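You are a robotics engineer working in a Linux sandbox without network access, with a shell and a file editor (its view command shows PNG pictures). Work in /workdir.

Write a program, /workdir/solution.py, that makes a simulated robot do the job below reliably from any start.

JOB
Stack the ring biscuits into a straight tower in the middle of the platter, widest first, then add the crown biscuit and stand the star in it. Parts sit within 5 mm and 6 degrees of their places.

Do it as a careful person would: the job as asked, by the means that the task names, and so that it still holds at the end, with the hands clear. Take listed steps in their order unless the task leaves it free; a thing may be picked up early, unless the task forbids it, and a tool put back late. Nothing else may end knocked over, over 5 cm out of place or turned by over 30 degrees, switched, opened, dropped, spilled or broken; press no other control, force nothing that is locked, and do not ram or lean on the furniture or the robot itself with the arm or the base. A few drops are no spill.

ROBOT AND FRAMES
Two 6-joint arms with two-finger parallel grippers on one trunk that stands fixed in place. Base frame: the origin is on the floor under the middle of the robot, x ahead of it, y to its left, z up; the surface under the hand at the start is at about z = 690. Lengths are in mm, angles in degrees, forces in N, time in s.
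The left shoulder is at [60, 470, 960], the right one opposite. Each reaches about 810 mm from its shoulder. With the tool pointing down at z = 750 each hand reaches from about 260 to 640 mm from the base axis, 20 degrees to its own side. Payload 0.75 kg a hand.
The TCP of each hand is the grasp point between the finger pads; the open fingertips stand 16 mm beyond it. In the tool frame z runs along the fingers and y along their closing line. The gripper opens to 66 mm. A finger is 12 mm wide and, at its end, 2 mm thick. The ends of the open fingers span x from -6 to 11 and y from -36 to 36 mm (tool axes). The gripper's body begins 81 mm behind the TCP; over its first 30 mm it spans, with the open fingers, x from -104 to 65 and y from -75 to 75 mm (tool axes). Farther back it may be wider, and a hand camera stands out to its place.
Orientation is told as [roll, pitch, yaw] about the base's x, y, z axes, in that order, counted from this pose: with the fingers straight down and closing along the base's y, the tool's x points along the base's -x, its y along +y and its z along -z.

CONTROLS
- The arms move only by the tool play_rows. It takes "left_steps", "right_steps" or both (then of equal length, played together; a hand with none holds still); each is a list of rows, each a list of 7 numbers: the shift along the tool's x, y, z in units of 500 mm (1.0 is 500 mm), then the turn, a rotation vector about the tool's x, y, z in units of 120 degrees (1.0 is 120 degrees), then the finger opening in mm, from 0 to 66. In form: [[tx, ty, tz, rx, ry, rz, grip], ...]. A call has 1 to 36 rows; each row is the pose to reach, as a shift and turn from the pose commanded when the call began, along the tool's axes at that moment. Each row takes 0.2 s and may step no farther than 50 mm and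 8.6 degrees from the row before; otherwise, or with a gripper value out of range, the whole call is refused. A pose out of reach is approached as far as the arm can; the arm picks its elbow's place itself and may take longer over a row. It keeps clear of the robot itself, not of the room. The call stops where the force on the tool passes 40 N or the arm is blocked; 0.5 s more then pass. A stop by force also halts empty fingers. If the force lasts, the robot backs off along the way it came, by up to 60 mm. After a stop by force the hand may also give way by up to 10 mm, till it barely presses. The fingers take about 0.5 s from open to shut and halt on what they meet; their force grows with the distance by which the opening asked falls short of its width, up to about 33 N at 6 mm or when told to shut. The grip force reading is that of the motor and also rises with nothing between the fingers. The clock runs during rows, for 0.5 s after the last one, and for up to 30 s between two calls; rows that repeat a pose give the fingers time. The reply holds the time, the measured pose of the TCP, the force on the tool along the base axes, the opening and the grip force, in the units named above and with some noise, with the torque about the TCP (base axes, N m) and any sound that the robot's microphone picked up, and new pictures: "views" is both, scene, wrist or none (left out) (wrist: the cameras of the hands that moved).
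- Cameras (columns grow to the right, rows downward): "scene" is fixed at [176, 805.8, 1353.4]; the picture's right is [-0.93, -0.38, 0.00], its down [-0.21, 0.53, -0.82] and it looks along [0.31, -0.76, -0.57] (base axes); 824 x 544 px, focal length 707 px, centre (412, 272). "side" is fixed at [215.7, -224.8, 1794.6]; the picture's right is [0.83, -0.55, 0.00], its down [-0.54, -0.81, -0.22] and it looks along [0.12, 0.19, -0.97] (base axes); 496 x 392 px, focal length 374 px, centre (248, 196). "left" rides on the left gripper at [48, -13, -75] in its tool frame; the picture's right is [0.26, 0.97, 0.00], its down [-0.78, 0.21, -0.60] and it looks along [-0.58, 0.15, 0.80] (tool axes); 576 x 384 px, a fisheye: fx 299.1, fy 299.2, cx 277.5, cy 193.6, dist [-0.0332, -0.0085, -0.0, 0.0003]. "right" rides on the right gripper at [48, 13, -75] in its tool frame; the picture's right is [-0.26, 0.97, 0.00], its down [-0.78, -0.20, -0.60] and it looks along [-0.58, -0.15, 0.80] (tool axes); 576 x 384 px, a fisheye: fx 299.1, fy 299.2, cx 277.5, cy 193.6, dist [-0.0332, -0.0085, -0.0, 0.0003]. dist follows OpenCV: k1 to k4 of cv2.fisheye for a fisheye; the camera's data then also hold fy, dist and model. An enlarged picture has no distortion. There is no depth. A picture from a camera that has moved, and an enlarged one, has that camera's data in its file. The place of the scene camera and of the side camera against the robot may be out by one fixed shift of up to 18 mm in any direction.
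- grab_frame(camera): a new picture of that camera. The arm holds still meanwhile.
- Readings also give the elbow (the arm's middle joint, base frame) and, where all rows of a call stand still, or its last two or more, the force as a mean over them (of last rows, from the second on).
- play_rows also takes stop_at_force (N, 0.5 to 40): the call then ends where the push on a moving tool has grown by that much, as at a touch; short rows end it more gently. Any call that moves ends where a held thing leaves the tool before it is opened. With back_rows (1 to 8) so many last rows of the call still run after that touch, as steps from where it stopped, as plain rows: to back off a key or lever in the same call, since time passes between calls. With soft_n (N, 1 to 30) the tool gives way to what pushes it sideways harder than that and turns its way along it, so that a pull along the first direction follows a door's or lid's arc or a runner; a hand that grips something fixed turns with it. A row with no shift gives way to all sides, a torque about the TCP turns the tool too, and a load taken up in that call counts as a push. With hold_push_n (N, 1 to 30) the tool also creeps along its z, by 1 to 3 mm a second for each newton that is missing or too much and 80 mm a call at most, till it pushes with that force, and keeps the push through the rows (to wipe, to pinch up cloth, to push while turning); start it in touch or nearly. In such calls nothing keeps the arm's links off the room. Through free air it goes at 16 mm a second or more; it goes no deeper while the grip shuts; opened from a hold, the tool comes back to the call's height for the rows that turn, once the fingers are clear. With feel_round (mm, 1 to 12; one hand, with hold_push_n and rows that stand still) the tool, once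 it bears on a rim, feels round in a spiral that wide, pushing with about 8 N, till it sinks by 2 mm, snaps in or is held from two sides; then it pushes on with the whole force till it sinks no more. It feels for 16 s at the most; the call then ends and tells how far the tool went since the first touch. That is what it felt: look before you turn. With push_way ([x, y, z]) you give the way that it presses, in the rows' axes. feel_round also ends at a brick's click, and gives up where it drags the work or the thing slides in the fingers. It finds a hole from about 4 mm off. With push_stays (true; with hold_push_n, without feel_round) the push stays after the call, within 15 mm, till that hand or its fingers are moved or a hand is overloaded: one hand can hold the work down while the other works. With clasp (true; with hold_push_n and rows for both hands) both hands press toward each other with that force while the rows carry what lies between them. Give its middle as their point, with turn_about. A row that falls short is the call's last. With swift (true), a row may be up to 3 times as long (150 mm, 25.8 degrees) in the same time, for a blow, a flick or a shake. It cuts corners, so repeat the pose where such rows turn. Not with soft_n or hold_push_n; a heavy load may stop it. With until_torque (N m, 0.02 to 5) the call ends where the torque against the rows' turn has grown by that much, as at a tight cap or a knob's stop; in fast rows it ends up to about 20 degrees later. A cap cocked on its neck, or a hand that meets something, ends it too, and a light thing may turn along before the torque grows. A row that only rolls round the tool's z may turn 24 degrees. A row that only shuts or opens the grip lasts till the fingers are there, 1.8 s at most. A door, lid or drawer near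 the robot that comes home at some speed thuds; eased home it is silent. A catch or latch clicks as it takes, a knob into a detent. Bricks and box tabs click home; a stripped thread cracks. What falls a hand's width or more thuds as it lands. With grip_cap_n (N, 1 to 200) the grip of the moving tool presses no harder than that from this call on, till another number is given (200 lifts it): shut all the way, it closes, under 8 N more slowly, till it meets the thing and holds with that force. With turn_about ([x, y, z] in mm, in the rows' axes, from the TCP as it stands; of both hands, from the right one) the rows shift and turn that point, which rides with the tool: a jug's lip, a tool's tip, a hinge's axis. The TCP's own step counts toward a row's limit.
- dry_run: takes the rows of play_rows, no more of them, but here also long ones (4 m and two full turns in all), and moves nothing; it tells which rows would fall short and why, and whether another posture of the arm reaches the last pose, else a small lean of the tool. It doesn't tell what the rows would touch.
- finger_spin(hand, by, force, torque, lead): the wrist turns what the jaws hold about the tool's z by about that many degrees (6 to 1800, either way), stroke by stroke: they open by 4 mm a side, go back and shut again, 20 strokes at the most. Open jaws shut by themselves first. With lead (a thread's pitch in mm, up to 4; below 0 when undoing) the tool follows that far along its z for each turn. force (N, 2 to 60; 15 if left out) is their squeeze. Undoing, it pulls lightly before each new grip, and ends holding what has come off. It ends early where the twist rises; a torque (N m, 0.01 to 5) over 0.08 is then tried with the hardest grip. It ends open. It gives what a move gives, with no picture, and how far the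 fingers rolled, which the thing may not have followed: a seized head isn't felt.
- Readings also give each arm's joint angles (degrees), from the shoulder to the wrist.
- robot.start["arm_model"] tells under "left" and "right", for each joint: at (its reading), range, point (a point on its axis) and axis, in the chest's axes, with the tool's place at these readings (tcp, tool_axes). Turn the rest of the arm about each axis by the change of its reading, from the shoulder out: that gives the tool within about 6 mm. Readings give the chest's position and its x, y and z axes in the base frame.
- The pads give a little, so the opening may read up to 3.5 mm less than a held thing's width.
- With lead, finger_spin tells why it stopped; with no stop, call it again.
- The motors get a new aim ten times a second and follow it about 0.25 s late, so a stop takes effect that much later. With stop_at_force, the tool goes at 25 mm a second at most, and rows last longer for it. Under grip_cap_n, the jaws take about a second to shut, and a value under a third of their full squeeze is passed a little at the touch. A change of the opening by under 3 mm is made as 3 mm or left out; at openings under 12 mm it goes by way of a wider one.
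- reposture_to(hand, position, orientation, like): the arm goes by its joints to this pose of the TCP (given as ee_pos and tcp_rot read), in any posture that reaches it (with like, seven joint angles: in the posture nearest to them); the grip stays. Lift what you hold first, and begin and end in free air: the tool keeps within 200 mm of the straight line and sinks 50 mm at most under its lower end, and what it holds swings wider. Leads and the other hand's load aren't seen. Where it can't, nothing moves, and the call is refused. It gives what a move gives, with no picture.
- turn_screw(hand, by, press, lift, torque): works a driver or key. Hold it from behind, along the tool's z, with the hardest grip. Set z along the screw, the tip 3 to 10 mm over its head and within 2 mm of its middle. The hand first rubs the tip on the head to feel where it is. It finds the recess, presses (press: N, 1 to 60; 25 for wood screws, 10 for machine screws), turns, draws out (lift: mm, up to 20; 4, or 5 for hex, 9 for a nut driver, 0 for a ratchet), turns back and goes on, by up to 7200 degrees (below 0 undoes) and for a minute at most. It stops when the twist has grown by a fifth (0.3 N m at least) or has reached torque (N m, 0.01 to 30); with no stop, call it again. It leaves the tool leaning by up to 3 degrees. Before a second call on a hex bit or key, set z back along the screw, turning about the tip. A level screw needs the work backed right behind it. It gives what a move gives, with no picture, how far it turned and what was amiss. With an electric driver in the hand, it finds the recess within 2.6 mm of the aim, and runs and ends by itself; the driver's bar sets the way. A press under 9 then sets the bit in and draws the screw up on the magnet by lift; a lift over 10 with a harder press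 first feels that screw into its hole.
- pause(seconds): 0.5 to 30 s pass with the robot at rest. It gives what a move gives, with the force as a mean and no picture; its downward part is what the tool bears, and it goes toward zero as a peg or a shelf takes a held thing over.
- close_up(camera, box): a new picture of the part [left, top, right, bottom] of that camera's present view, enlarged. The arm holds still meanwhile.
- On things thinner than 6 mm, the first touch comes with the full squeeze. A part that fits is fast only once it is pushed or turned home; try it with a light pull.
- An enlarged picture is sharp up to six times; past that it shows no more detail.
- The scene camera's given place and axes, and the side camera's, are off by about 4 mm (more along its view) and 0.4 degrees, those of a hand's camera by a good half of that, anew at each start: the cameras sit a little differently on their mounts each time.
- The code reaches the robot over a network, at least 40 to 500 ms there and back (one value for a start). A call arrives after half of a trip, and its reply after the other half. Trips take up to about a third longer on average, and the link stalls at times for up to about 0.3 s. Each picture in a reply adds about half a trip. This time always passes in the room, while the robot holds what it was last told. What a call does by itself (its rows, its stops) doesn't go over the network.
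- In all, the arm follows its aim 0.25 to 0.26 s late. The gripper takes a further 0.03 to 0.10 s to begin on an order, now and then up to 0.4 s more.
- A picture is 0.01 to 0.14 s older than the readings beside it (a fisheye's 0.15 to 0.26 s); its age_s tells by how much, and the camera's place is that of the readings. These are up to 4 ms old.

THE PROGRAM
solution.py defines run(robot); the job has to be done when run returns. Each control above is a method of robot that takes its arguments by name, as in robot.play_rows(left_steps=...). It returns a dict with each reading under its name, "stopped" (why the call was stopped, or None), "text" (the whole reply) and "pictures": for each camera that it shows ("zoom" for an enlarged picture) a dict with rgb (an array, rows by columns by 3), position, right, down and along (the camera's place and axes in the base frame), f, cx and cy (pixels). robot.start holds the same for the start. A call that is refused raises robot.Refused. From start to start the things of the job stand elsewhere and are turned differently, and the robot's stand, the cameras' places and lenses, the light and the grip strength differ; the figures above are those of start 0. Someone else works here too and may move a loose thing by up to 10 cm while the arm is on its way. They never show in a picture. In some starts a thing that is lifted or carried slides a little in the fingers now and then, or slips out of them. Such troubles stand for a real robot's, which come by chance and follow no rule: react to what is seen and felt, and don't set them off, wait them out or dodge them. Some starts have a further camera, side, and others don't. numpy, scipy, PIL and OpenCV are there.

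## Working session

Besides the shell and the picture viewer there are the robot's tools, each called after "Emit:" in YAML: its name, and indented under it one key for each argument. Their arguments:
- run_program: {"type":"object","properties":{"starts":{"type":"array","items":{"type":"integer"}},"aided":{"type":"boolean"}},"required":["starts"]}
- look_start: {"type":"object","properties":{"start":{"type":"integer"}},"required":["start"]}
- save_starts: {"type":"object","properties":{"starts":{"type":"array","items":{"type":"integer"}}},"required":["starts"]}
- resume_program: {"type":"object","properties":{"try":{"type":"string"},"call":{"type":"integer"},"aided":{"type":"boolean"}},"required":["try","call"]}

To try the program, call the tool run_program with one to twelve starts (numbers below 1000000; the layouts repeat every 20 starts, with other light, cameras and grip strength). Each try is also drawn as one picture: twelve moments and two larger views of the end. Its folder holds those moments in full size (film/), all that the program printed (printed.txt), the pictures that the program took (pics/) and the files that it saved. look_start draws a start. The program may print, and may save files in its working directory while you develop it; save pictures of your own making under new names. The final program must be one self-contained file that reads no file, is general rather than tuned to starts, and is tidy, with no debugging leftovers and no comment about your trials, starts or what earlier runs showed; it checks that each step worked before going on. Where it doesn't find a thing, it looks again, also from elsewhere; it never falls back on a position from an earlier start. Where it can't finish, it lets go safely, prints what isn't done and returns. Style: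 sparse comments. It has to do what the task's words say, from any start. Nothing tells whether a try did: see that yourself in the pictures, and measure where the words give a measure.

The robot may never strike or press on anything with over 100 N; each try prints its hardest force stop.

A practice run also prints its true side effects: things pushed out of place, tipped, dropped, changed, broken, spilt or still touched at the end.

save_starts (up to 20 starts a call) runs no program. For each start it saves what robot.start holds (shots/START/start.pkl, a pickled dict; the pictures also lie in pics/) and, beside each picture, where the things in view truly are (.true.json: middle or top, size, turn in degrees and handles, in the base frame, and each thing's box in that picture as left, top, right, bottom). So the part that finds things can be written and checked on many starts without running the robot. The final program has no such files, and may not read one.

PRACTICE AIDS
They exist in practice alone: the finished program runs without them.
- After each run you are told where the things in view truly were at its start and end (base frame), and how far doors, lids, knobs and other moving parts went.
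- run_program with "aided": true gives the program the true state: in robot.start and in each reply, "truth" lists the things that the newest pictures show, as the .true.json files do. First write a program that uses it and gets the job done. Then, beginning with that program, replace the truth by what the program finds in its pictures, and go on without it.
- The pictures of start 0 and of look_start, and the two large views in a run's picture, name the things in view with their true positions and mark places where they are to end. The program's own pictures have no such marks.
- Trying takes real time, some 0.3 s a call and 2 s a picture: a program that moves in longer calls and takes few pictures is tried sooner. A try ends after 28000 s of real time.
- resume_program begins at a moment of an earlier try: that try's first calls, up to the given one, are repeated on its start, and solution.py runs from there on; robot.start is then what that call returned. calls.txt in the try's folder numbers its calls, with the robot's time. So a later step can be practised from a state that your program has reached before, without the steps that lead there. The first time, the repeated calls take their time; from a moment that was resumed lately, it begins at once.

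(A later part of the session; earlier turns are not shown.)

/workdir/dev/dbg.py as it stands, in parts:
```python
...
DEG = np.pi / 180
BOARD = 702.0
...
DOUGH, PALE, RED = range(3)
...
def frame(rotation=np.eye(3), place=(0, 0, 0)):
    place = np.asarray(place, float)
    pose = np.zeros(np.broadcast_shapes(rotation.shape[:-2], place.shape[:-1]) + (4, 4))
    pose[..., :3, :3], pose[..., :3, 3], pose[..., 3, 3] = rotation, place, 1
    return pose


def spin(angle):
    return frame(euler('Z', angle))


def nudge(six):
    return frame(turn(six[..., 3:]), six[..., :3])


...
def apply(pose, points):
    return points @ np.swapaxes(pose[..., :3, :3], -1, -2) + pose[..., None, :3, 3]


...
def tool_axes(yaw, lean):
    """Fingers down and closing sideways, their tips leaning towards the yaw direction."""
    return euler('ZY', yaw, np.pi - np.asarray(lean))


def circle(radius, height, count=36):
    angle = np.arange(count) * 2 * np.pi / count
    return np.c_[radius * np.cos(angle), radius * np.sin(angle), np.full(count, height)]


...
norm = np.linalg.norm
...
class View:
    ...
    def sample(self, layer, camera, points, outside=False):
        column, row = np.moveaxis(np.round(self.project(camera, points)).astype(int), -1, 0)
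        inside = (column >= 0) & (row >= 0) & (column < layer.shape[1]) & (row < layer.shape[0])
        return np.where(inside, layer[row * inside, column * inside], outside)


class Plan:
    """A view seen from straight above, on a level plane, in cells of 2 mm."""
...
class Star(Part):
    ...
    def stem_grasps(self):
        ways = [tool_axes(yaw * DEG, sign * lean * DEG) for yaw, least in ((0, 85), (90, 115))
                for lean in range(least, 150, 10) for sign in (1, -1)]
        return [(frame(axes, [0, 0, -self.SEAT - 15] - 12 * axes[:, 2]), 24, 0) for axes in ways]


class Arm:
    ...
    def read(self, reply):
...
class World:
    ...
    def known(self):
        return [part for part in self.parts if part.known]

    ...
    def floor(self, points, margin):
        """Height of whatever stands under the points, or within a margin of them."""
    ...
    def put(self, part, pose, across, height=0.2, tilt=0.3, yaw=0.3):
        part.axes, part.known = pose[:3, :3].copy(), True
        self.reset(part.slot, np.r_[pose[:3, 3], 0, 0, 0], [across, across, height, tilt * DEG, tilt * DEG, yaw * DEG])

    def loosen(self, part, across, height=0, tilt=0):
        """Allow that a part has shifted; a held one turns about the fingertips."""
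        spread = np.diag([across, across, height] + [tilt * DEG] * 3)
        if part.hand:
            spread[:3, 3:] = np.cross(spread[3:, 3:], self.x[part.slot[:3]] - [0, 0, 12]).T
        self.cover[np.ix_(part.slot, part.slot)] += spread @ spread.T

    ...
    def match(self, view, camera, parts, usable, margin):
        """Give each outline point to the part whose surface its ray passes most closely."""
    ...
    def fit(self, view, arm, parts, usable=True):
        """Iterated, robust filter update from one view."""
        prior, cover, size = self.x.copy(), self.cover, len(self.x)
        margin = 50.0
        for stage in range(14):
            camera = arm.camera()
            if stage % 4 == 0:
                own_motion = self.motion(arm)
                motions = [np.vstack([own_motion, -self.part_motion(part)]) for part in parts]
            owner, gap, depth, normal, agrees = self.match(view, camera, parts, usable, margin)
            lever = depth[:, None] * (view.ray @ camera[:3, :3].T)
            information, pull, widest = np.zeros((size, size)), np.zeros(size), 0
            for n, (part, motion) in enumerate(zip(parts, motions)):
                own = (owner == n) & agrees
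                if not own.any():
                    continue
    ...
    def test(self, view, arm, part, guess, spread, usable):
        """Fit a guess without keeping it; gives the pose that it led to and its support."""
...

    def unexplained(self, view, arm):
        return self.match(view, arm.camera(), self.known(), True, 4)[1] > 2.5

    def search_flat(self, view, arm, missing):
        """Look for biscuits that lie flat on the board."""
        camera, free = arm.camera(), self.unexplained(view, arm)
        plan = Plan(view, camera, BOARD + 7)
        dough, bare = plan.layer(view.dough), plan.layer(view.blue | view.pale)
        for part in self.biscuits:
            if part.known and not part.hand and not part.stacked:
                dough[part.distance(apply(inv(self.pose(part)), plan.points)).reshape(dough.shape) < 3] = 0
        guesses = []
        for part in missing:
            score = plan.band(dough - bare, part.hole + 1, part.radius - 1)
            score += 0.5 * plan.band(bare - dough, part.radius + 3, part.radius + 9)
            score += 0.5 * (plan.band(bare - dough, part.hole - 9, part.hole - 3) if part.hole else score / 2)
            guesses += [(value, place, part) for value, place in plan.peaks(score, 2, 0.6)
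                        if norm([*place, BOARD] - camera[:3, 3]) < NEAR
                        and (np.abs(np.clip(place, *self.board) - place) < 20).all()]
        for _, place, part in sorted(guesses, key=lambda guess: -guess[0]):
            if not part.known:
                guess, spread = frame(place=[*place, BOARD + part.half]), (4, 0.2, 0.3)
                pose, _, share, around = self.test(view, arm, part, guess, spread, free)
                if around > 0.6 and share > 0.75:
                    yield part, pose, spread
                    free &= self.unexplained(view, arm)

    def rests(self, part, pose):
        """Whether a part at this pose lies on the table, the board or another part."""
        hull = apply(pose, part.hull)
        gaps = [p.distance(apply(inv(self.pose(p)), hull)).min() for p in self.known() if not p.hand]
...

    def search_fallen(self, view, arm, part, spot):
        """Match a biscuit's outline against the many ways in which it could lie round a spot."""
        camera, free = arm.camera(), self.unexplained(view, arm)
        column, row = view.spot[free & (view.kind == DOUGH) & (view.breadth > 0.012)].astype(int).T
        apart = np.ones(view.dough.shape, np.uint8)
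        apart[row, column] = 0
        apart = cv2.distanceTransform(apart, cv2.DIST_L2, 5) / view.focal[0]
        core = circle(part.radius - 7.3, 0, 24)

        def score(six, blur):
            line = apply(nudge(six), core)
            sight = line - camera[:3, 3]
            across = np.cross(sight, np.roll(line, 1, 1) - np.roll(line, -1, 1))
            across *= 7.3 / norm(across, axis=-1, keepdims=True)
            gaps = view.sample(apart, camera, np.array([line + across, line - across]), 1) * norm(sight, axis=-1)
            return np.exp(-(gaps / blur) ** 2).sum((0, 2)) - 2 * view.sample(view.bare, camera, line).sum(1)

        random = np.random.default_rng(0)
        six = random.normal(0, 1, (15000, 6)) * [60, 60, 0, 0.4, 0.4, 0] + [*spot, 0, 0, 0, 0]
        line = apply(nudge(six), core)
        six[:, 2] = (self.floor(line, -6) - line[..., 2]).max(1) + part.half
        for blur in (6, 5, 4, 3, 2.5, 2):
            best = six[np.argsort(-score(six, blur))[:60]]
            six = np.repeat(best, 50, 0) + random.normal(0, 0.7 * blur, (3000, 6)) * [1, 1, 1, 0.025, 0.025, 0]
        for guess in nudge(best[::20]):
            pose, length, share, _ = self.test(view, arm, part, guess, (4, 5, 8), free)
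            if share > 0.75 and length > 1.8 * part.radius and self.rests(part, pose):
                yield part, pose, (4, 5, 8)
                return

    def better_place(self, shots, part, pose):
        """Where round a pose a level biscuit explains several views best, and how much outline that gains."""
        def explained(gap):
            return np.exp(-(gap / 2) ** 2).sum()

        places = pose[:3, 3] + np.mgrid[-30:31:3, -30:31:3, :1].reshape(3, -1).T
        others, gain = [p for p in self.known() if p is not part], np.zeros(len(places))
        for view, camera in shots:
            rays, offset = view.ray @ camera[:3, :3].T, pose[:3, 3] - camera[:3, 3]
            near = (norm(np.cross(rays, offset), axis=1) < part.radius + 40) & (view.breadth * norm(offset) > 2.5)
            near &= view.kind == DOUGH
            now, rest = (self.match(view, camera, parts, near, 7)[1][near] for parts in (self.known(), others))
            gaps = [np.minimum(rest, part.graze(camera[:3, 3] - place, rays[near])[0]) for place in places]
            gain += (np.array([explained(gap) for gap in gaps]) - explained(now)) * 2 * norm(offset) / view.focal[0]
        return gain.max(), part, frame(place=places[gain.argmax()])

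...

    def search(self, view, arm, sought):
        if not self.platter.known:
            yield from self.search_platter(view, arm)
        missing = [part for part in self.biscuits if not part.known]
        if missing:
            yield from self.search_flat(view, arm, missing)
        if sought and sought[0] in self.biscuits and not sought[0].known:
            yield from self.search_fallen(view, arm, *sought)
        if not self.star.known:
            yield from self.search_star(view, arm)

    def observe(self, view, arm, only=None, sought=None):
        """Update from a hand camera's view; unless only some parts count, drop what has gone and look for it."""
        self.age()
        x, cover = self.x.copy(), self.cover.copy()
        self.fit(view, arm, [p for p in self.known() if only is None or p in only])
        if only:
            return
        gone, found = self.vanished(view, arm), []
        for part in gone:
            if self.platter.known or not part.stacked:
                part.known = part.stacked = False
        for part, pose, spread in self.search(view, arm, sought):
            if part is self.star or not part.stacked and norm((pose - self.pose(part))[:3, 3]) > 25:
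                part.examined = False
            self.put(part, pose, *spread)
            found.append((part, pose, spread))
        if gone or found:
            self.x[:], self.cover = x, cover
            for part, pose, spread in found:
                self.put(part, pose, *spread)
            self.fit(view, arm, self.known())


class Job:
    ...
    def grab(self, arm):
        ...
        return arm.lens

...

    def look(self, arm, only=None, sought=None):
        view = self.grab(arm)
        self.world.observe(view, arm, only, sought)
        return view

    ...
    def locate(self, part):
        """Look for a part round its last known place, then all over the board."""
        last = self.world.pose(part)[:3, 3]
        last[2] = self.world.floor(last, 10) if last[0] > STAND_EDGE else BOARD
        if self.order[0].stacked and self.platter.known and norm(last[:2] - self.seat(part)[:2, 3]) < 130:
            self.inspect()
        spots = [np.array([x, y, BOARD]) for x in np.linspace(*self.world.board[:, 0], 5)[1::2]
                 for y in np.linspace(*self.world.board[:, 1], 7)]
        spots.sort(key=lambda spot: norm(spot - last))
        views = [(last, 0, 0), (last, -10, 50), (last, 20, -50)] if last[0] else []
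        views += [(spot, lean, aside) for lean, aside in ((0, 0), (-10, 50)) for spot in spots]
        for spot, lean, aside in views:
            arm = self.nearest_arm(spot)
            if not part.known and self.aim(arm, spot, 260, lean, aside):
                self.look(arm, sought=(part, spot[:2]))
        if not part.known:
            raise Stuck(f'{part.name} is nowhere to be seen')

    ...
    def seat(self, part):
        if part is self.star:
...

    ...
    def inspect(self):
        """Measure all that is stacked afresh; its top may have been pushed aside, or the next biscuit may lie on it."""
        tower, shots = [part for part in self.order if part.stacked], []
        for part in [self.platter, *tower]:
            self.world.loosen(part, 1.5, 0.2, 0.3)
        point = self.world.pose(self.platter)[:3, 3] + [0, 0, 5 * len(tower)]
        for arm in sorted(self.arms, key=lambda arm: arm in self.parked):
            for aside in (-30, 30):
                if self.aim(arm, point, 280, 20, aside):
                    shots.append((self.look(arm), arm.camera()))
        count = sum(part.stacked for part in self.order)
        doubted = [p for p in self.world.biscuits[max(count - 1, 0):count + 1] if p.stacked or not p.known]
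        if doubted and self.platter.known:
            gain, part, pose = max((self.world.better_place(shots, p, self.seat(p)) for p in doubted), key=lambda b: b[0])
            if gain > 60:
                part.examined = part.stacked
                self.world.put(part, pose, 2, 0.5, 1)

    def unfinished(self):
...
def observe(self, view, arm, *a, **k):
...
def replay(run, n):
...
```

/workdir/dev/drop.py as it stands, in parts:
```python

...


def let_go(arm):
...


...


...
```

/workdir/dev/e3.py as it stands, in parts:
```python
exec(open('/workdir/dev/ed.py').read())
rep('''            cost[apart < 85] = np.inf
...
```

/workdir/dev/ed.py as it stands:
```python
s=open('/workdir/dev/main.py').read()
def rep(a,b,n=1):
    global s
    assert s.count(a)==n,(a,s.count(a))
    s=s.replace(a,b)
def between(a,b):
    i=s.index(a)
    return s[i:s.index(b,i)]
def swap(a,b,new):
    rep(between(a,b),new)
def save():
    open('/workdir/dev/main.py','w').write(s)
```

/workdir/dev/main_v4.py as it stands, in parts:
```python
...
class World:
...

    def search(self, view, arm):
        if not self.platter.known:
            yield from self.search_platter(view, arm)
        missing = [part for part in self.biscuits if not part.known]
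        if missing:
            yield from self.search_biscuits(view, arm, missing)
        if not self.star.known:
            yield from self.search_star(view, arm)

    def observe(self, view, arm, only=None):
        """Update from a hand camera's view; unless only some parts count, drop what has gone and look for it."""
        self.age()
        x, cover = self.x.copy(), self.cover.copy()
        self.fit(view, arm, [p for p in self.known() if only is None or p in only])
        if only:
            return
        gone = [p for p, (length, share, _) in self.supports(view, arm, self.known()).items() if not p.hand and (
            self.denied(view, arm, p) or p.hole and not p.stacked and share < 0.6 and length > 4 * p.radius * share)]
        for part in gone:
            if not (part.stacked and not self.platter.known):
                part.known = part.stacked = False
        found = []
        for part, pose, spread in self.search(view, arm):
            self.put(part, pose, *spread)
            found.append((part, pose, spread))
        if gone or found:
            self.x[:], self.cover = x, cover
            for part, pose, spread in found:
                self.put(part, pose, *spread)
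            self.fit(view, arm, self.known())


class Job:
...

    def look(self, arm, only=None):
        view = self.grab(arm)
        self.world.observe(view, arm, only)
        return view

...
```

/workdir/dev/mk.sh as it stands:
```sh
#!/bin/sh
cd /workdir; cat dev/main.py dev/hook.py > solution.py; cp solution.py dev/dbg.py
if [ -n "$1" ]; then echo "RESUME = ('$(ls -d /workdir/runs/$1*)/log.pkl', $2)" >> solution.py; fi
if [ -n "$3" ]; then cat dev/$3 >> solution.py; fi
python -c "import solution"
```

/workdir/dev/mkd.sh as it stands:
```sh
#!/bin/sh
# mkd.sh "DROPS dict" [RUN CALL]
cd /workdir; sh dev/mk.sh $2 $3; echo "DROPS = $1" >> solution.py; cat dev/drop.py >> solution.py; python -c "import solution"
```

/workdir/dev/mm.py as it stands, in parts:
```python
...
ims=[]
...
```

Emit:
run_program:
  starts: [24,32,25,29,33]
  aided: true

```text
start 24: the program ran to its end; ended at 775 s after 332 calls; force stops 0; side effects: none; picture: runs/040_start24/film.png
truly, at the start (base frame, mm): ring biscuit middle [459.0, 130.0, 708.0], turned -90.0 degrees; ring biscuit middle [314.0, -260.0, 708.0], turned -50.0 degrees; ring biscuit middle [474.0, -250.0, 708.0], turned -10.0 degrees; ring biscuit middle [387.0, 300.0, 708.0], turned -30.0 degrees; ring biscuit middle [469.0, -395.0, 708.0], turned 70.0 degrees; ring biscuit middle [544.0, 315.0, 708.0], turned 160.0 degrees; ring biscuit middle [309.0, 135.0, 708.0], turned 150.0 degrees; ring biscuit middle [254.0, -95.0, 708.0], turned -170.0 degrees; ring biscuit middle [259.0, 20.0, 708.0], turned -130.0 degrees; ring biscuit middle [249.0, -370.0, 708.0], turned -90.0 degrees; ring biscuit middle [224.0, 210.0, 708.0], turned -50.0 degrees; crown biscuit middle [224.0,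 -185.0, 711.0], turned -90.0 degrees; sugar star middle [329.0, -430.0, 737.0], turned -90.0 degrees; cake platter middle [409.0, -60.0, 708.0], turned -90.0 degrees; long blue board middle [359.0, -60.0, 712.0], turned -90.0 degrees; tower leaflet middle [671.0, -59.0, 823.0], turned -91.0 degrees
truly, at the end (base frame, mm): ring biscuit middle [408.0, -59.0, 720.0], turned -60.0 degrees; ring biscuit middle [409.0, -61.0, 733.0], turned -10.0 degrees; ring biscuit middle [438.0, -111.0, 738.0], turned 15.0 degrees; ring biscuit middle [387.0, 300.0, 708.0], turned -30.0 degrees; ring biscuit middle [469.0, -395.0, 708.0], turned 70.0 degrees; ring biscuit middle [544.0, 315.0, 708.0], turned 160.0 degrees; ring biscuit middle [309.0, 135.0, 708.0], turned 150.0 degrees; ring biscuit middle [254.0, -95.0, 708.0], turned -170.0 degrees; ring biscuit middle [259.0, 20.0, 708.0], turned -130.0 degrees; ring biscuit middle [249.0, -370.0, 708.0], turned -90.0 degrees; ring biscuit middle [224.0, 210.0, 708.0], turned -50.0 degrees; crown biscuit middle [224.0, -185.0, 711.0], turned -90.0 degrees; sugar star middle [329.0, -430.0, 737.0], turned -90.0 degrees; cooling rack middle [470.0, 700.0, 699.0], turned -92.0 degrees; floured tray middle [464.0, -713.0, 707.0], turned -93.0 degrees
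[ 86   156s] TROUBLE test drop
[103   196s] TROUBLE ring 3 has moved
[119   237s] TROUBLE ring 3 has moved
[135   277s] TROUBLE ring 3 has moved
[151   317s] TROUBLE ring 3 has moved
[167   358s] TROUBLE ring 3 has moved
[183   399s] TROUBLE ring 3 has moved
[199   440s] TROUBLE ring 3 has moved
[215   481s] TROUBLE ring 3 has moved
[231   521s] TROUBLE ring 3 has moved
[247   562s] TROUBLE ring 3 has moved
[263   602s] TROUBLE ring 3 has moved
[279   643s] TROUBLE ring 3 has moved
[295   683s] TROUBLE ring 3 has moved
[311   724s] TROUBLE ring 3 has moved
[327   764s] TROUBLE ring 3 has moved
Stopped: ring 3 has moved. Not in place: ring 3, ring 4, ring 5, ring 6, ring 7, ring 8, ring 9, ring 10, ring 11, crown, star
[332   775s] END cpu 101

start 32: the program ran to its end; ended at 1670 s after 730 calls; force stops 0; side effects: none; picture: runs/040_start32/film.png
truly, at the start (base frame, mm): ring biscuit middle [609.0, 280.0, 708.0], turned -90.0 degrees; ring biscuit middle [464.0, -110.0, 708.0], turned -50.0 degrees; ring biscuit middle [624.0, -100.0, 708.0], turned -10.0 degrees; ring biscuit middle [474.0, 425.0, 708.0], turned 30.0 degrees; ring biscuit middle [619.0, -245.0, 708.0], turned 70.0 degrees; ring biscuit middle [648.0, 499.0, 708.0], turned 112.0 degrees; ring biscuit middle [459.0, 285.0, 708.0], turned 150.0 degrees; ring biscuit middle [404.0, 55.0, 708.0], turned -170.0 degrees; ring biscuit middle [409.0, 170.0, 708.0], turned -130.0 degrees; ring biscuit middle [399.0, -220.0, 708.0], turned -90.0 degrees; ring biscuit middle [374.0, 360.0, 708.0], turned -50.0 degrees; crown biscuit middle [374.0, -35.0, 711.0], turned -90.0 degrees; sugar star middle [479.0, -280.0, 737.0], turned -90.0 degrees; long blue board middle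 [509.0, 90.0, 712.0], turned -90.0 degrees; cake platter middle [559.0, 90.0, 708.0], turned -90.0 degrees
truly, at the end (base frame, mm): ring biscuit middle [560.0, 90.0, 720.0], turned -138.0 degrees; ring biscuit middle [559.0, 89.0, 733.0], turned -63.0 degrees; ring biscuit middle [559.0, 91.0, 746.0], turned -3.0 degrees; ring biscuit middle [560.0, 89.0, 759.0], turned 71.0 degrees; ring biscuit middle [558.0, 92.0, 772.0], turned 114.0 degrees; ring biscuit middle [559.0, 90.0, 785.0], turned 73.0 degrees; ring biscuit middle [560.0, 90.0, 798.0], turned 80.0 degrees; ring biscuit middle [560.0, 89.0, 811.0], turned -131.0 degrees; ring biscuit middle [559.0, 89.0, 824.0], turned -70.0 degrees; ring biscuit middle [560.0, 90.0, 837.0], turned -48.0 degrees; ring biscuit middle [559.0, 90.0, 850.0], turned -41.0 degrees; crown biscuit middle [561.0, 89.0, 865.0], turned -50.0 degrees; sugar star middle [596.0, 5.0, 720.0], turned -109.0 degrees; floured tray middle [608.0, -584.0, 707.0], turned -91.0 degrees
[ 40    72s] TROUBLE ring 1 has moved
[113   216s] TROUBLE the right arm stopped: stopped in row 6 (right hand): the held thing left the tool; the commanded pose is now the measured one
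[141   280s] TROUBLE test drop
[374   718s] TROUBLE test drop
[425   819s] TROUBLE test drop
[504   988s] TROUBLE test drop
[530  1067s] TROUBLE star is out of reach
[549  1117s] TROUBLE star is out of reach
[574  1197s] TROUBLE star is out of reach
[593  1249s] TROUBLE star is out of reach
[618  1332s] TROUBLE star is out of reach
[637  1384s] TROUBLE star is out of reach
[662  1469s] TROUBLE star is out of reach
[681  1522s] TROUBLE star is out of reach
[706  1604s] TROUBLE star is out of reach
[725  1658s] TROUBLE star is out of reach
Stopped: star is out of reach. Not in place: star
[730  1670s] END cpu 352

start 25: the program ran to its end; ended at 1167 s after 598 calls; force stops 0; side effects: none; picture: runs/040_start25/film.png
truly, at the start (base frame, mm): ring biscuit middle [459.0, 230.0, 708.0], turned -90.0 degrees; ring biscuit middle [314.0, -160.0, 708.0], turned -50.0 degrees; ring biscuit middle [474.0, -150.0, 708.0], turned -10.0 degrees; ring biscuit middle [354.0, 404.0, 708.0], turned 87.0 degrees; ring biscuit middle [469.0, -295.0, 708.0], turned 70.0 degrees; ring biscuit middle [492.0, 458.0, 708.0], turned -88.0 degrees; ring biscuit middle [309.0, 235.0, 708.0], turned 150.0 degrees; ring biscuit middle [254.0, 5.0, 708.0], turned -170.0 degrees; ring biscuit middle [259.0, 120.0, 708.0], turned -130.0 degrees; ring biscuit middle [249.0, -270.0, 708.0], turned -90.0 degrees; ring biscuit middle [224.0, 310.0, 708.0], turned -50.0 degrees; crown biscuit middle [224.0, -85.0, 711.0], turned -90.0 degrees; sugar star middle [329.0, -330.0, 737.0], turned -90.0 degrees; cake platter middle [409.0, 40.0, 708.0], turned -90.0 degrees; long blue board middle [359.0, 40.0, 712.0], turned -90.0 degrees; tower leaflet middle [671.0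, 77.0, 823.0], turned -90.0 degrees
truly, at the end (base frame, mm): ring biscuit middle [410.0, 40.0, 720.0], turned -119.0 degrees; ring biscuit middle [409.0, 41.0, 733.0], turned -109.0 degrees; ring biscuit middle [410.0, 39.0, 746.0], turned 44.0 degrees; ring biscuit middle [409.0, 40.0, 759.0], turned 77.0 degrees; ring biscuit middle [409.0, 38.0, 772.0], turned 149.0 degrees; ring biscuit middle [409.0, 40.0, 785.0], turned -139.0 degrees; ring biscuit middle [408.0, 40.0, 798.0], turned 160.0 degrees; ring biscuit middle [409.0, 41.0, 811.0], turned 143.0 degrees; ring biscuit middle [409.0, 40.0, 824.0], turned -103.0 degrees; ring biscuit middle [410.0, 40.0, 837.0], turned 68.0 degrees; ring biscuit middle [410.0, 39.0, 850.0], turned -176.0 degrees; crown biscuit middle [409.0, 42.0, 865.0], turned -174.0 degrees; sugar star middle [409.0, 42.0, 878.0], turned 90.0 degrees; floured tray middle [467.0, -612.0, 707.0], turned -87.0 degrees
[ 88   154s] TROUBLE test drop
[237   428s] TROUBLE the left arm stopped: stopped in row 7 (left hand): the held thing left the tool; the commanded pose is now the measured one
[357   667s] TROUBLE test drop
[417   799s] TROUBLE test drop
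[492   955s] TROUBLE test drop
[598  1167s] END cpu 78

start 29: the program ran to its end; ended at 1618 s after 720 calls; force stops 0; side effects: none; picture: runs/040_start29/film.png
truly, at the start (base frame, mm): ring biscuit middle [509.0, 130.0, 708.0], turned -90.0 degrees; ring biscuit middle [364.0, -260.0, 708.0], turned -50.0 degrees; ring biscuit middle [524.0, -250.0, 708.0], turned -10.0 degrees; ring biscuit middle [374.0, 275.0, 708.0], turned 30.0 degrees; ring biscuit middle [519.0, -395.0, 708.0], turned 70.0 degrees; ring biscuit middle [619.0, 271.0, 705.0], turned -102.0 degrees; ring biscuit middle [359.0, 135.0, 708.0], turned 150.0 degrees; ring biscuit middle [304.0, -95.0, 708.0], turned -170.0 degrees; ring biscuit middle [309.0, 20.0, 708.0], turned -130.0 degrees; ring biscuit middle [299.0, -370.0, 708.0], turned -90.0 degrees; ring biscuit middle [274.0, 210.0, 708.0], turned -50.0 degrees; crown biscuit middle [274.0, -185.0, 711.0], turned -90.0 degrees; sugar star middle [379.0, -430.0, 737.0], turned -90.0 degrees; long blue board middle [409.0, -60.0, 712.0], turned -90.0 degrees; cake platter middle [459.0, -60.0, 708.0], turned -90.0 degrees; tower leaflet middle [710.0, -60.0, 823.0], turned -90.0 degrees
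truly, at the end (base frame, mm): ring biscuit middle [457.0, -60.0, 720.0], turned -60.0 degrees; ring biscuit middle [458.0, -61.0, 733.0], turned -59.0 degrees; ring biscuit middle [459.0, -61.0, 746.0], turned -6.0 degrees; ring biscuit middle [458.0, -61.0, 759.0], turned 99.0 degrees; ring biscuit middle [459.0, -60.0, 772.0], turned 88.0 degrees; ring biscuit middle [457.0, -61.0, 785.0], turned -95.0 degrees; ring biscuit middle [458.0, -60.0, 798.0], turned -142.0 degrees; ring biscuit middle [460.0, -60.0, 811.0], turned 159.0 degrees; ring biscuit middle [459.0, -62.0, 824.0], turned -158.0 degrees; ring biscuit middle [458.0, -59.0, 837.0], turned 23.0 degrees; ring biscuit middle [459.0, -62.0, 850.0], turned -50.0 degrees; crown biscuit middle [459.0, -59.0, 865.0], turned -123.0 degrees; sugar star middle [531.0, -148.0, 710.0], turned -82.0 degrees; cooling rack middle [520.0, 700.0, 699.0], turned -92.0 degrees; floured tray middle [505.0, -721.0, 707.0], turned -91.0 degrees
[ 99   178s] TROUBLE test drop
[233   466s] TROUBLE ring 6 has moved
[363   716s] TROUBLE test drop
[413   827s] TROUBLE test drop
[486   990s] TROUBLE test drop
[516  1066s] TROUBLE star is out of reach
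[535  1115s] TROUBLE star is out of reach
[555  1168s] TROUBLE star is out of reach
[575  1221s] TROUBLE star is out of reach
[595  1275s] TROUBLE star is out of reach
[615  1330s] TROUBLE star is out of reach
[635  1385s] TROUBLE star is out of reach
[655  1440s] TROUBLE star is out of reach
[675  1496s] TROUBLE star is out of reach
[695  1551s] TROUBLE star is out of reach
[715  1606s] TROUBLE star is out of reach
Stopped: star is out of reach. Not in place: star
[720  1618s] END cpu 219

start 33: the program ran to its end; ended at 1338 s after 638 calls; force stops 0; side effects: none; picture: runs/040_start33/film.png
truly, at the start (base frame, mm): ring biscuit middle [509.0, 230.0, 708.0], turned -90.0 degrees; ring biscuit middle [364.0, -160.0, 708.0], turned -50.0 degrees; ring biscuit middle [524.0, -150.0, 708.0], turned -10.0 degrees; ring biscuit middle [374.0, 375.0, 708.0], turned 30.0 degrees; ring biscuit middle [519.0, -295.0, 708.0], turned 70.0 degrees; ring biscuit middle [575.0, 414.0, 708.0], turned -127.0 degrees; ring biscuit middle [359.0, 235.0, 708.0], turned 150.0 degrees; ring biscuit middle [304.0, 5.0, 708.0], turned -170.0 degrees; ring biscuit middle [309.0, 120.0, 708.0], turned -130.0 degrees; ring biscuit middle [299.0, -270.0, 708.0], turned -90.0 degrees; ring biscuit middle [274.0, 310.0, 708.0], turned -50.0 degrees; crown biscuit middle [274.0, -85.0, 711.0], turned -90.0 degrees; sugar star middle [379.0, -330.0, 737.0], turned -90.0 degrees; long blue board middle [409.0, 40.0, 712.0], turned -90.0 degrees; cake platter middle [459.0, 40.0, 708.0], turned -90.0 degrees; tower leaflet middle [710.0, 40.0, 823.0], turned -90.0 degrees
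truly, at the end (base frame, mm): ring biscuit middle [459.0, 40.0, 720.0], turned -99.0 degrees; ring biscuit middle [459.0, 40.0, 733.0], turned -109.0 degrees; ring biscuit middle [457.0, 40.0, 746.0], turned 25.0 degrees; ring biscuit middle [459.0, 38.0, 759.0], turned -69.0 degrees; ring biscuit middle [459.0, 38.0, 772.0], turned 148.0 degrees; ring biscuit middle [459.0, 40.0, 785.0], turned 172.0 degrees; ring biscuit middle [458.0, 40.0, 798.0], turned -171.0 degrees; ring biscuit middle [459.0, 39.0, 811.0], turned -150.0 degrees; ring biscuit middle [459.0, 40.0, 824.0], turned -155.0 degrees; ring biscuit middle [459.0, 39.0, 837.0], turned 37.0 degrees; ring biscuit middle [459.0, 39.0, 850.0], turned -2.0 degrees; crown biscuit middle [459.0, 41.0, 865.0], turned -76.0 degrees; sugar star middle [459.0, 41.0, 878.0], turned 91.0 degrees; floured tray middle [504.0, -622.0, 707.0], turned -90.0 degrees
[ 92   170s] TROUBLE test drop
[145   288s] TROUBLE ring 3 has moved
[295   579s] TROUBLE the right arm stopped: stopped in row 5 (right hand): the held thing left the tool; the commanded pose is now the measured one
[347   698s] TROUBLE test drop
[442   881s] TROUBLE test drop
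[541  1121s] TROUBLE test drop
[638  1337s] END cpu 74
```

```bash
cd /workdir; grep -A24 DROPPED runs/040_start24/dbg.txt | cut -c1-200 | tail -22; python dev/mm.py 040_start24:93 040_start24:95 040_start24:98 040_start24:100 040_start24:103 2>&1 | tail -1; ls runs/040_start24/o09* runs/040_start24/o10*
```

```text
[ 90   162s]   glide right [ 0.4  0.4  1.6  0.1 -0.1 -0. ] [ 0.7  0.5 -2.9]
[ 92   165s]   travel right [ 298.2 -109.   871.3] [ 0.4 -0.3  0.5  0.2  0.1  0.1]
[ 93   165s]   look right cam [-0.   0.4  0.6  0.2 -0.   0. ] + [] - [] [] 
[ 94   168s]   travel right [ 336.5 -157.8  871.3] [ 0.6  0.1 -0.3 -0.  -0.  -0. ]
[ 95   168s]   look right cam [-0.1  0.4  0.3 -0.1 -0.   0.1] + [] - [] [] 
[ 96   173s]   travel right [ 350. -450.  980.] [-0.6  0.6 -1.1 -0.2  0.1 -0. ]
[ 97   177s]   travel left [380.4  48.2 868.6] [ 0.1  0.7 -1.   0.2  0.   0.1]
[ 98   177s]   look left cam [-0.3  0.   0.  -0.   0.   0. ] + [] - [] [] 
[ 99   182s]   travel left [299.  -31.2 868.6] [ 0.   1.2  0.1 -0.  -0.2 -0.2]
[100   182s]   look left cam [-0.3  0.4  0.1  0.   0.   0. ] + [] - [] [] 
[100   182s]   top ring 2 -119 [ 0. -3.]
[100   182s]   top ring 3 78 [ 15. -30.]
[100   182s] INSPECTED
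[100   182s]   est/true 1 [0.  0.6]/[-1  1] 2 [-0.3 -1.3]/[ 0 -1]
[100   182s] PLAN ring 3 0.0 right lean 5 aside 51 open 29 spin 50 to [ 430.  -240.   708.5]
[101   192s]   travel left [350. 450. 980.] [ 1.9 -1.1  0.5  0.  -0.4 -0.3]
[102   196s]   travel right [383.6 -59.8 818.7] [ 1.7  0.7  0.4 -0.1 -0.   0.2]
[103   196s]   look right cam [-0.1 -0.5 -0.1  0.   0.   0.1] + [] - ['ring 3'] [] 
[103   196s]   watch ring 3 [38.2 13.7 44.4] [423.5 -91.9 746.3] [0. 0.] true ([438.0, -111.0, 738.0], 31, 15.0)
[103   196s] TROUBLE ring 3 has moved
[106   202s]   glide right [ 0.3  1.1  0.2  0.1 -0.   0.2] [ 0.9  0.9 -3.5]
[108   205s]   travel right [ 298.3 -109.   871.6] [-0.   0.1  0.6  0.   0.1  0.2]
runs/040_start24/o093.jpg
runs/040_start24/o095.jpg
runs/040_start24/o098.jpg
runs/040_start24/o100.jpg
runs/040_start24/o103.jpg
runs/040_start24/o109.jpg
```

```bash
cd /workdir; for s in 32 29; do grep -n "DROPPED star" -A200 runs/040_start$s/dbg.txt | grep -E "STUDIED|PLAN|star known|peer" | head -8 | cut -c1-230; done; python dev/mm.py 040_start32:$(grep "DROPPED star" -A200 runs/040_start32/dbg.txt | grep peer | head -1 | cut -c2-4) 040_start32:$(grep "DROPPED star" -A200 runs/040_start32/dbg.txt | grep peer | sed -n 2p | cut -c2-4)  040_start29:$(grep "DROPPED star" -A200 runs/040_start29/dbg.txt | grep peer | head -1 | cut -c2-4) 040_start29:$(grep "DROPPED star" -A200 runs/040_start29/dbg.txt | grep peer | sed -n 2p | cut -c2-4)
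```

```text
794-[521  1021s]   peer left [99.7 92.7 83.3] rel [  38.7  -73.4 -138.2] [15.5 46.2] yaw 73 true [([596.0, 5.0, 720.0], 58, -109.0), ([561.0, 89.0, 865.0], 0, -50.0)]
799-[524  1043s]   peer left [ 4.6  6.4 16.7] rel [  40.9  -73.8 -139.9] [16.4 46.2] yaw 76 true [([596.0, 5.0, 720.0], 58, -109.0), ([561.0, 89.0, 865.0], 0, -50.0)]
803-[527  1048s]   peer left [102.7  93.   77.8] rel [  40.6  -73.6 -139.5] [16.3 46.2] yaw 76 true [([596.0, 5.0, 720.0], 58, -109.0), ([561.0, 89.0, 865.0], 0, -50.0)]
808-[530  1067s]   peer left [93.9 93.1 72.2] rel [  38.9  -73.7 -138.2] [15.4 46.1] yaw 73 true [([596.0, 5.0, 720.0], 58, -109.0), ([561.0, 89.0, 865.0], 0, -50.0)]
809-[530  1067s] STUDIED True [-84.9   1.   52.9]
810-[530  1067s]     star known [601.7  19.3 727.1] tilt 58.1 ('true', [596.0, 5.0, 720.0], 58, [688.0, 752.0])
811-[530  1067s] PLAN star inf
829-[546  1101s]   peer right [110.1  92.1  72.2] rel [  39.   -72.9 -139.2] [16.2 46.4] yaw 72 true [([596.0, 5.0, 720.0], 58, -109.0), ([561.0, 89.0, 865.0], 0, -50.0)]
768-[504  1032s]   peer right [104.2  79.9 100. ] rel [  84.4  -86.  -156.6] [56.1  8.8] yaw 98 true [([531.0, -148.0, 710.0], 98, -82.0), ([459.0, -59.0, 865.0], 0, -123.0)]
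773-[507  1044s]   peer right [91.3 80.3 94.4] rel [  83.6  -86.4 -155.7] [56.   8.9] yaw 98 true [([531.0, -148.0, 710.0], 98, -82.0), ([459.0, -59.0, 865.0], 0, -123.0)]
774-[507  1044s] STUDIED True [  9.6  98.5 -14. ]
775-[507  1044s]     star known [ 545.1 -141.9  709.3] tilt 98.1 ('true', [531.0, -148.0, 710.0], 98, [696.0, 724.0])
788-[516  1066s] PLAN star inf
806-[532  1102s]   peer right [106.   80.8 100. ] rel [  84.1  -85.9 -156.5] [56.1  8.8] yaw 98 true [([531.0, -148.0, 710.0], 98, -82.0), ([459.0, -59.0, 865.0], 0, -123.0)]
811-[535  1115s]   peer right [87.7 79.6 94.4] rel [  83.7  -86.3 -155.7] [56.   8.9] yaw 98 true [([531.0, -148.0, 710.0], 98, -82.0), ([459.0, -59.0, 865.0], 0, -123.0)]
812-[535  1115s] STUDIED True [  9.8  98.5 -14.1]
```

View /workdir/dev/m.png

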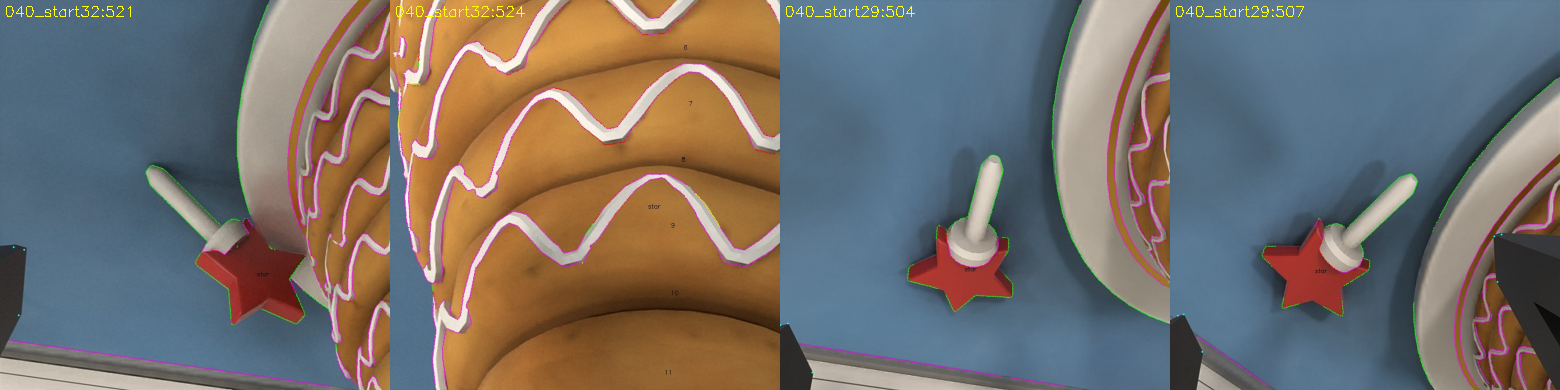

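```bash
cd /workdir; python - <<'EOF'
import glob,re,pickle
import numpy as np
seen=set()
for d in sorted(glob.glob('runs/0*')):
    try: L=open(d+'/dbg.txt').read().splitlines()
    except: continue
    for i,l in enumerate(L):
        if 'TROUBLE' in l and 'left the tool' in l:
            plan=[x for x in L[:i] if 'PLAN ' in x]
            if not plan: continue
            name=re.search(r'PLAN (ring \d+|crown|star)',plan[-1]).group(1)
            n=int(l[1:4]); row=re.search(r'row (\d+)',l).group(1)
            g=[j for j in range(i) if re.search(r'grip (left|right) 0 ',L[j])]
            if not g: continue
            tg=float(re.search(r'(\d+)s\]',L[g[-1]]).group(1)); t=float(re.search(r'(\d+)s\]',l).group(1))
            picked=any('PICKED' in x for x in L[g[-1]:i])
            key=(d.split('_')[1],name)
            if key in seen: continue
            seen.add(key)
            print(d[5:],name,'row',row,'carry' if picked else 'lift','dt',t-tg)
EOF
```

```text
013_start3 ring 6 row 6 lift dt 3.0
017_start22 ring 3 row 12 carry dt 7.0
017_start32 ring 2 row 5 carry dt 5.0
018_start27 ring 5 row 8 carry dt 7.0
020_start48 ring 1 row 4 carry dt 6.0
021_start20 ring 3 row 8 lift dt 2.0
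021_start20 star row 3 carry dt 80.0
022_start101 ring 10 row 6 lift dt 2.0
022_start102 ring 8 row 10 lift dt 3.0
022_start106 crown row 13 carry dt 9.0
022_start110 ring 8 row 5 carry dt 6.0
022_start114 ring 8 row 10 lift dt 3.0
025_start24 ring 1 row 11 carry dt 6.0
026_start20 ring 10 row 6 carry dt 6.0
026_start25 ring 8 row 8 carry dt 6.0
026_start31 ring 4 row 4 carry dt 7.0
026_start36 ring 10 row 7 lift dt 3.0
031_start31 star row 1 carry dt 38.0
035_start32 ring 3 row 11 lift dt 3.0
035_start37 ring 3 row 7 carry dt 6.0
040_start33 ring 10 row 5 carry dt 6.0
```

```bash
cd /workdir; python - <<'EOF'
exec(open('/workdir/dev/ed.py').read())
swap('''    def search_fallen(self, view, arm, part, spot):
''', '''    def better_place(self, shots, part, pose):
''', '''    def search_fallen(self, shots, arm, part, spot, random):
        """Match a biscuit's outline in several views against the many ways in which it could lie round a spot."""
        def loose_outline(view, camera):
            loose = self.unexplained(view, camera) & (view.kind == DOUGH) & (view.breadth > 0.012)
            column, row = view.spot[loose].astype(int).T
            apart = np.ones(view.dough.shape, np.uint8)
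            apart[row, column] = 0
            return cv2.distanceTransform(apart, cv2.DIST_L2, 5) / view.focal[0]

        def score(six, blur):
            line, total = apply(nudge(six), core), 0
            for (view, camera), apart in zip(shots, outlines):
                sight = line - camera[:3, 3]
                across = np.cross(sight, np.roll(line, 1, 1) - np.roll(line, -1, 1))
                across *= 7.3 / norm(across, axis=-1, keepdims=True)
                gaps = view.sample(apart, camera, np.array([line + across, line - across]), 1) * norm(sight, axis=-1)
                total += np.exp(-(gaps / blur) ** 2).sum((0, 2)) - 2 * view.sample(view.bare, camera, line).sum(1)
            return total

        core, outlines = circle(part.radius - 7.3, 0, 24), [loose_outline(*shot) for shot in shots]
        six = random.normal(0, 1, (15000, 6)) * [60, 60, 0, 0.4, 0.4, 0] + [*spot, 0, 0, 0, 0]
        line = apply(nudge(six), core)
        six[:, 2] = (self.floor(line, -6) - line[..., 2]).max(1) + part.half
        for blur in (6, 5, 4, 3, 2.5, 2):
            best = six[np.argsort(-score(six, blur))[:60]]
            six = np.repeat(best, 50, 0) + random.normal(0, 0.7 * blur, (3000, 6)) * [1, 1, 1, 0.025, 0.025, 0]
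        view, free = shots[-1][0], self.unexplained(*shots[-1])
        for guess in nudge(best[::20]):
            pose, length, share, _ = self.test(view, arm, part, guess, (3, 3, 5), free)
            if share > 0.75 and length > 1.8 * part.radius and self.rests(part, pose):
                self.refind(part, pose, 3, 3, 5)
                return

''')
rep('''    def unexplained(self, view, arm):
        return self.match(view, arm.camera(), self.known(), True, 4)[1] > 2.5
''', '''    def unexplained(self, view, camera):
        return self.match(view, camera, self.known(), True, 4)[1] > 2.5
''')
rep('''        camera, free = arm.camera(), self.unexplained(view, arm)
        plan = Plan(view, camera, BOARD + 7)
''', '''        camera = arm.camera()
        plan, free = Plan(view, camera, BOARD + 7), self.unexplained(view, camera)
''')
rep("free &= self.unexplained(view, arm)", "free &= self.unexplained(view, camera)")
rep('''    def search(self, view, arm, sought):
''', '''    def search(self, view, arm):
''')
rep('''        if sought and sought[0] in self.biscuits and not sought[0].known:
            yield from self.search_fallen(view, arm, *sought)
''', '')
rep("def observe(self, view, arm, only=None, sought=None):", "def observe(self, view, arm, only=None):")
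rep('''        for part, pose, spread in self.search(view, arm, sought):
            if part is self.star or not part.stacked and norm((pose - self.pose(part))[:3, 3]) > 25:
                part.examined = False
            self.put(part, pose, *spread)
''', '''        for part, pose, spread in self.search(view, arm):
            self.refind(part, pose, *spread)
''')
rep('''    def loosen(self, part, across, height=0, tilt=0):
''', '''    def refind(self, part, pose, *spread):
        """A part that turns up elsewhere may have been turned over on its way."""
        if part is self.star or not part.stacked and norm((pose - self.pose(part))[:3, 3]) > 25:
            part.examined = False
        self.put(part, pose, *spread)

    def loosen(self, part, across, height=0, tilt=0):
''')
rep('''    def look(self, arm, only=None, sought=None):
        view = self.grab(arm)
        self.world.observe(view, arm, only, sought)
''', '''    def look(self, arm, only=None):
        view = self.grab(arm)
        self.world.observe(view, arm, only)
''')
rep('''        if self.order[0].stacked and self.platter.known and norm(last[:2] - self.seat(part)[:2, 3]) < 130:
            self.inspect()
''', '''        by_tower = self.order[0].stacked and self.platter.known and norm(last[:2] - self.seat(part)[:2, 3]) < 130
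        shots = self.inspect() if by_tower else []
''')
rep('''                self.look(arm, sought=(part, spot[:2]))
''', '''                shots.append((self.look(arm), arm.camera()))
                if not part.known and part in self.world.biscuits and len(shots) > 2:
                    self.world.search_fallen(shots[-4:], arm, part, spot[:2], self.random)
''')
rep('''            if gain > 60:
                part.examined = part.stacked
                self.world.put(part, pose, 2, 0.5, 1)
''', '''            if gain > 2.5 * part.radius and norm((pose - self.seat(part))[:2, 3]) < 26:
                part.examined = part.stacked
                self.world.put(part, pose, 2, 0.5, 1)
        return shots
''')
rep('''        ways = [tool_axes(yaw * DEG, sign * lean * DEG) for yaw, least in ((0, 85), (90, 115))
                for lean in range(least, 150, 10) for sign in (1, -1)]
        return [(frame(axes, [0, 0, -self.SEAT - 15] - 12 * axes[:, 2]), 24, 0) for axes in ways]
''', '''        ways = [tool_axes(yaw * DEG, sign * lean * DEG) for yaw in range(0, 180, 15)
                for lean in range(115 if yaw else 85, 150, 10) for sign in (1, -1)]
        return [(frame(axes, [0, 0, -self.SEAT - 15] - 13 * axes[:, 2]), 20, 0) for axes in ways]
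''')
save()
EOF
grep -n "better_place\|-30:31" dev/main.py | head; sh dev/mk.sh; cd dev; python - <<'EOF'
from dbg import *
for run,n in (('040_start32',530),('040_start29',507)):
    job,arm,view=replay(run,n)
    job.star.examined=True
    start=job.world.pose(job.star)
    w=job.plan(job.star,start,start,job.star.SPINS,job.star.stem_grasps())
    print(run,w[0], w[1].name if len(w)>1 else '', (start@spin(w[4])@w[2])[:3,2]*100 if len(w)>1 else '')
EOF
```

```text
825:    def better_place(self, shots, part, pose):
830:        places = pose[:3, 3] + np.mgrid[-30:31:3, -30:31:3, :1].reshape(3, -1).T
1498:            gain, part, pose = max((self.world.better_place(shots, p, self.seat(p)) for p in doubted), key=lambda b: b[0])
040_start32 inf  
040_start29 5.514114136006361 right [ 24.   57.1 -78.5]
```

```bash
cd /workdir; sh dev/mkd.sh "{'ring 1':[0.55],'ring 3':[0.8],'ring 5':[0.5],'ring 7':[0.65],'ring 9':[0.4],'crown':[0.4],'star':[0.3]}"
```

```text
(no output)
```

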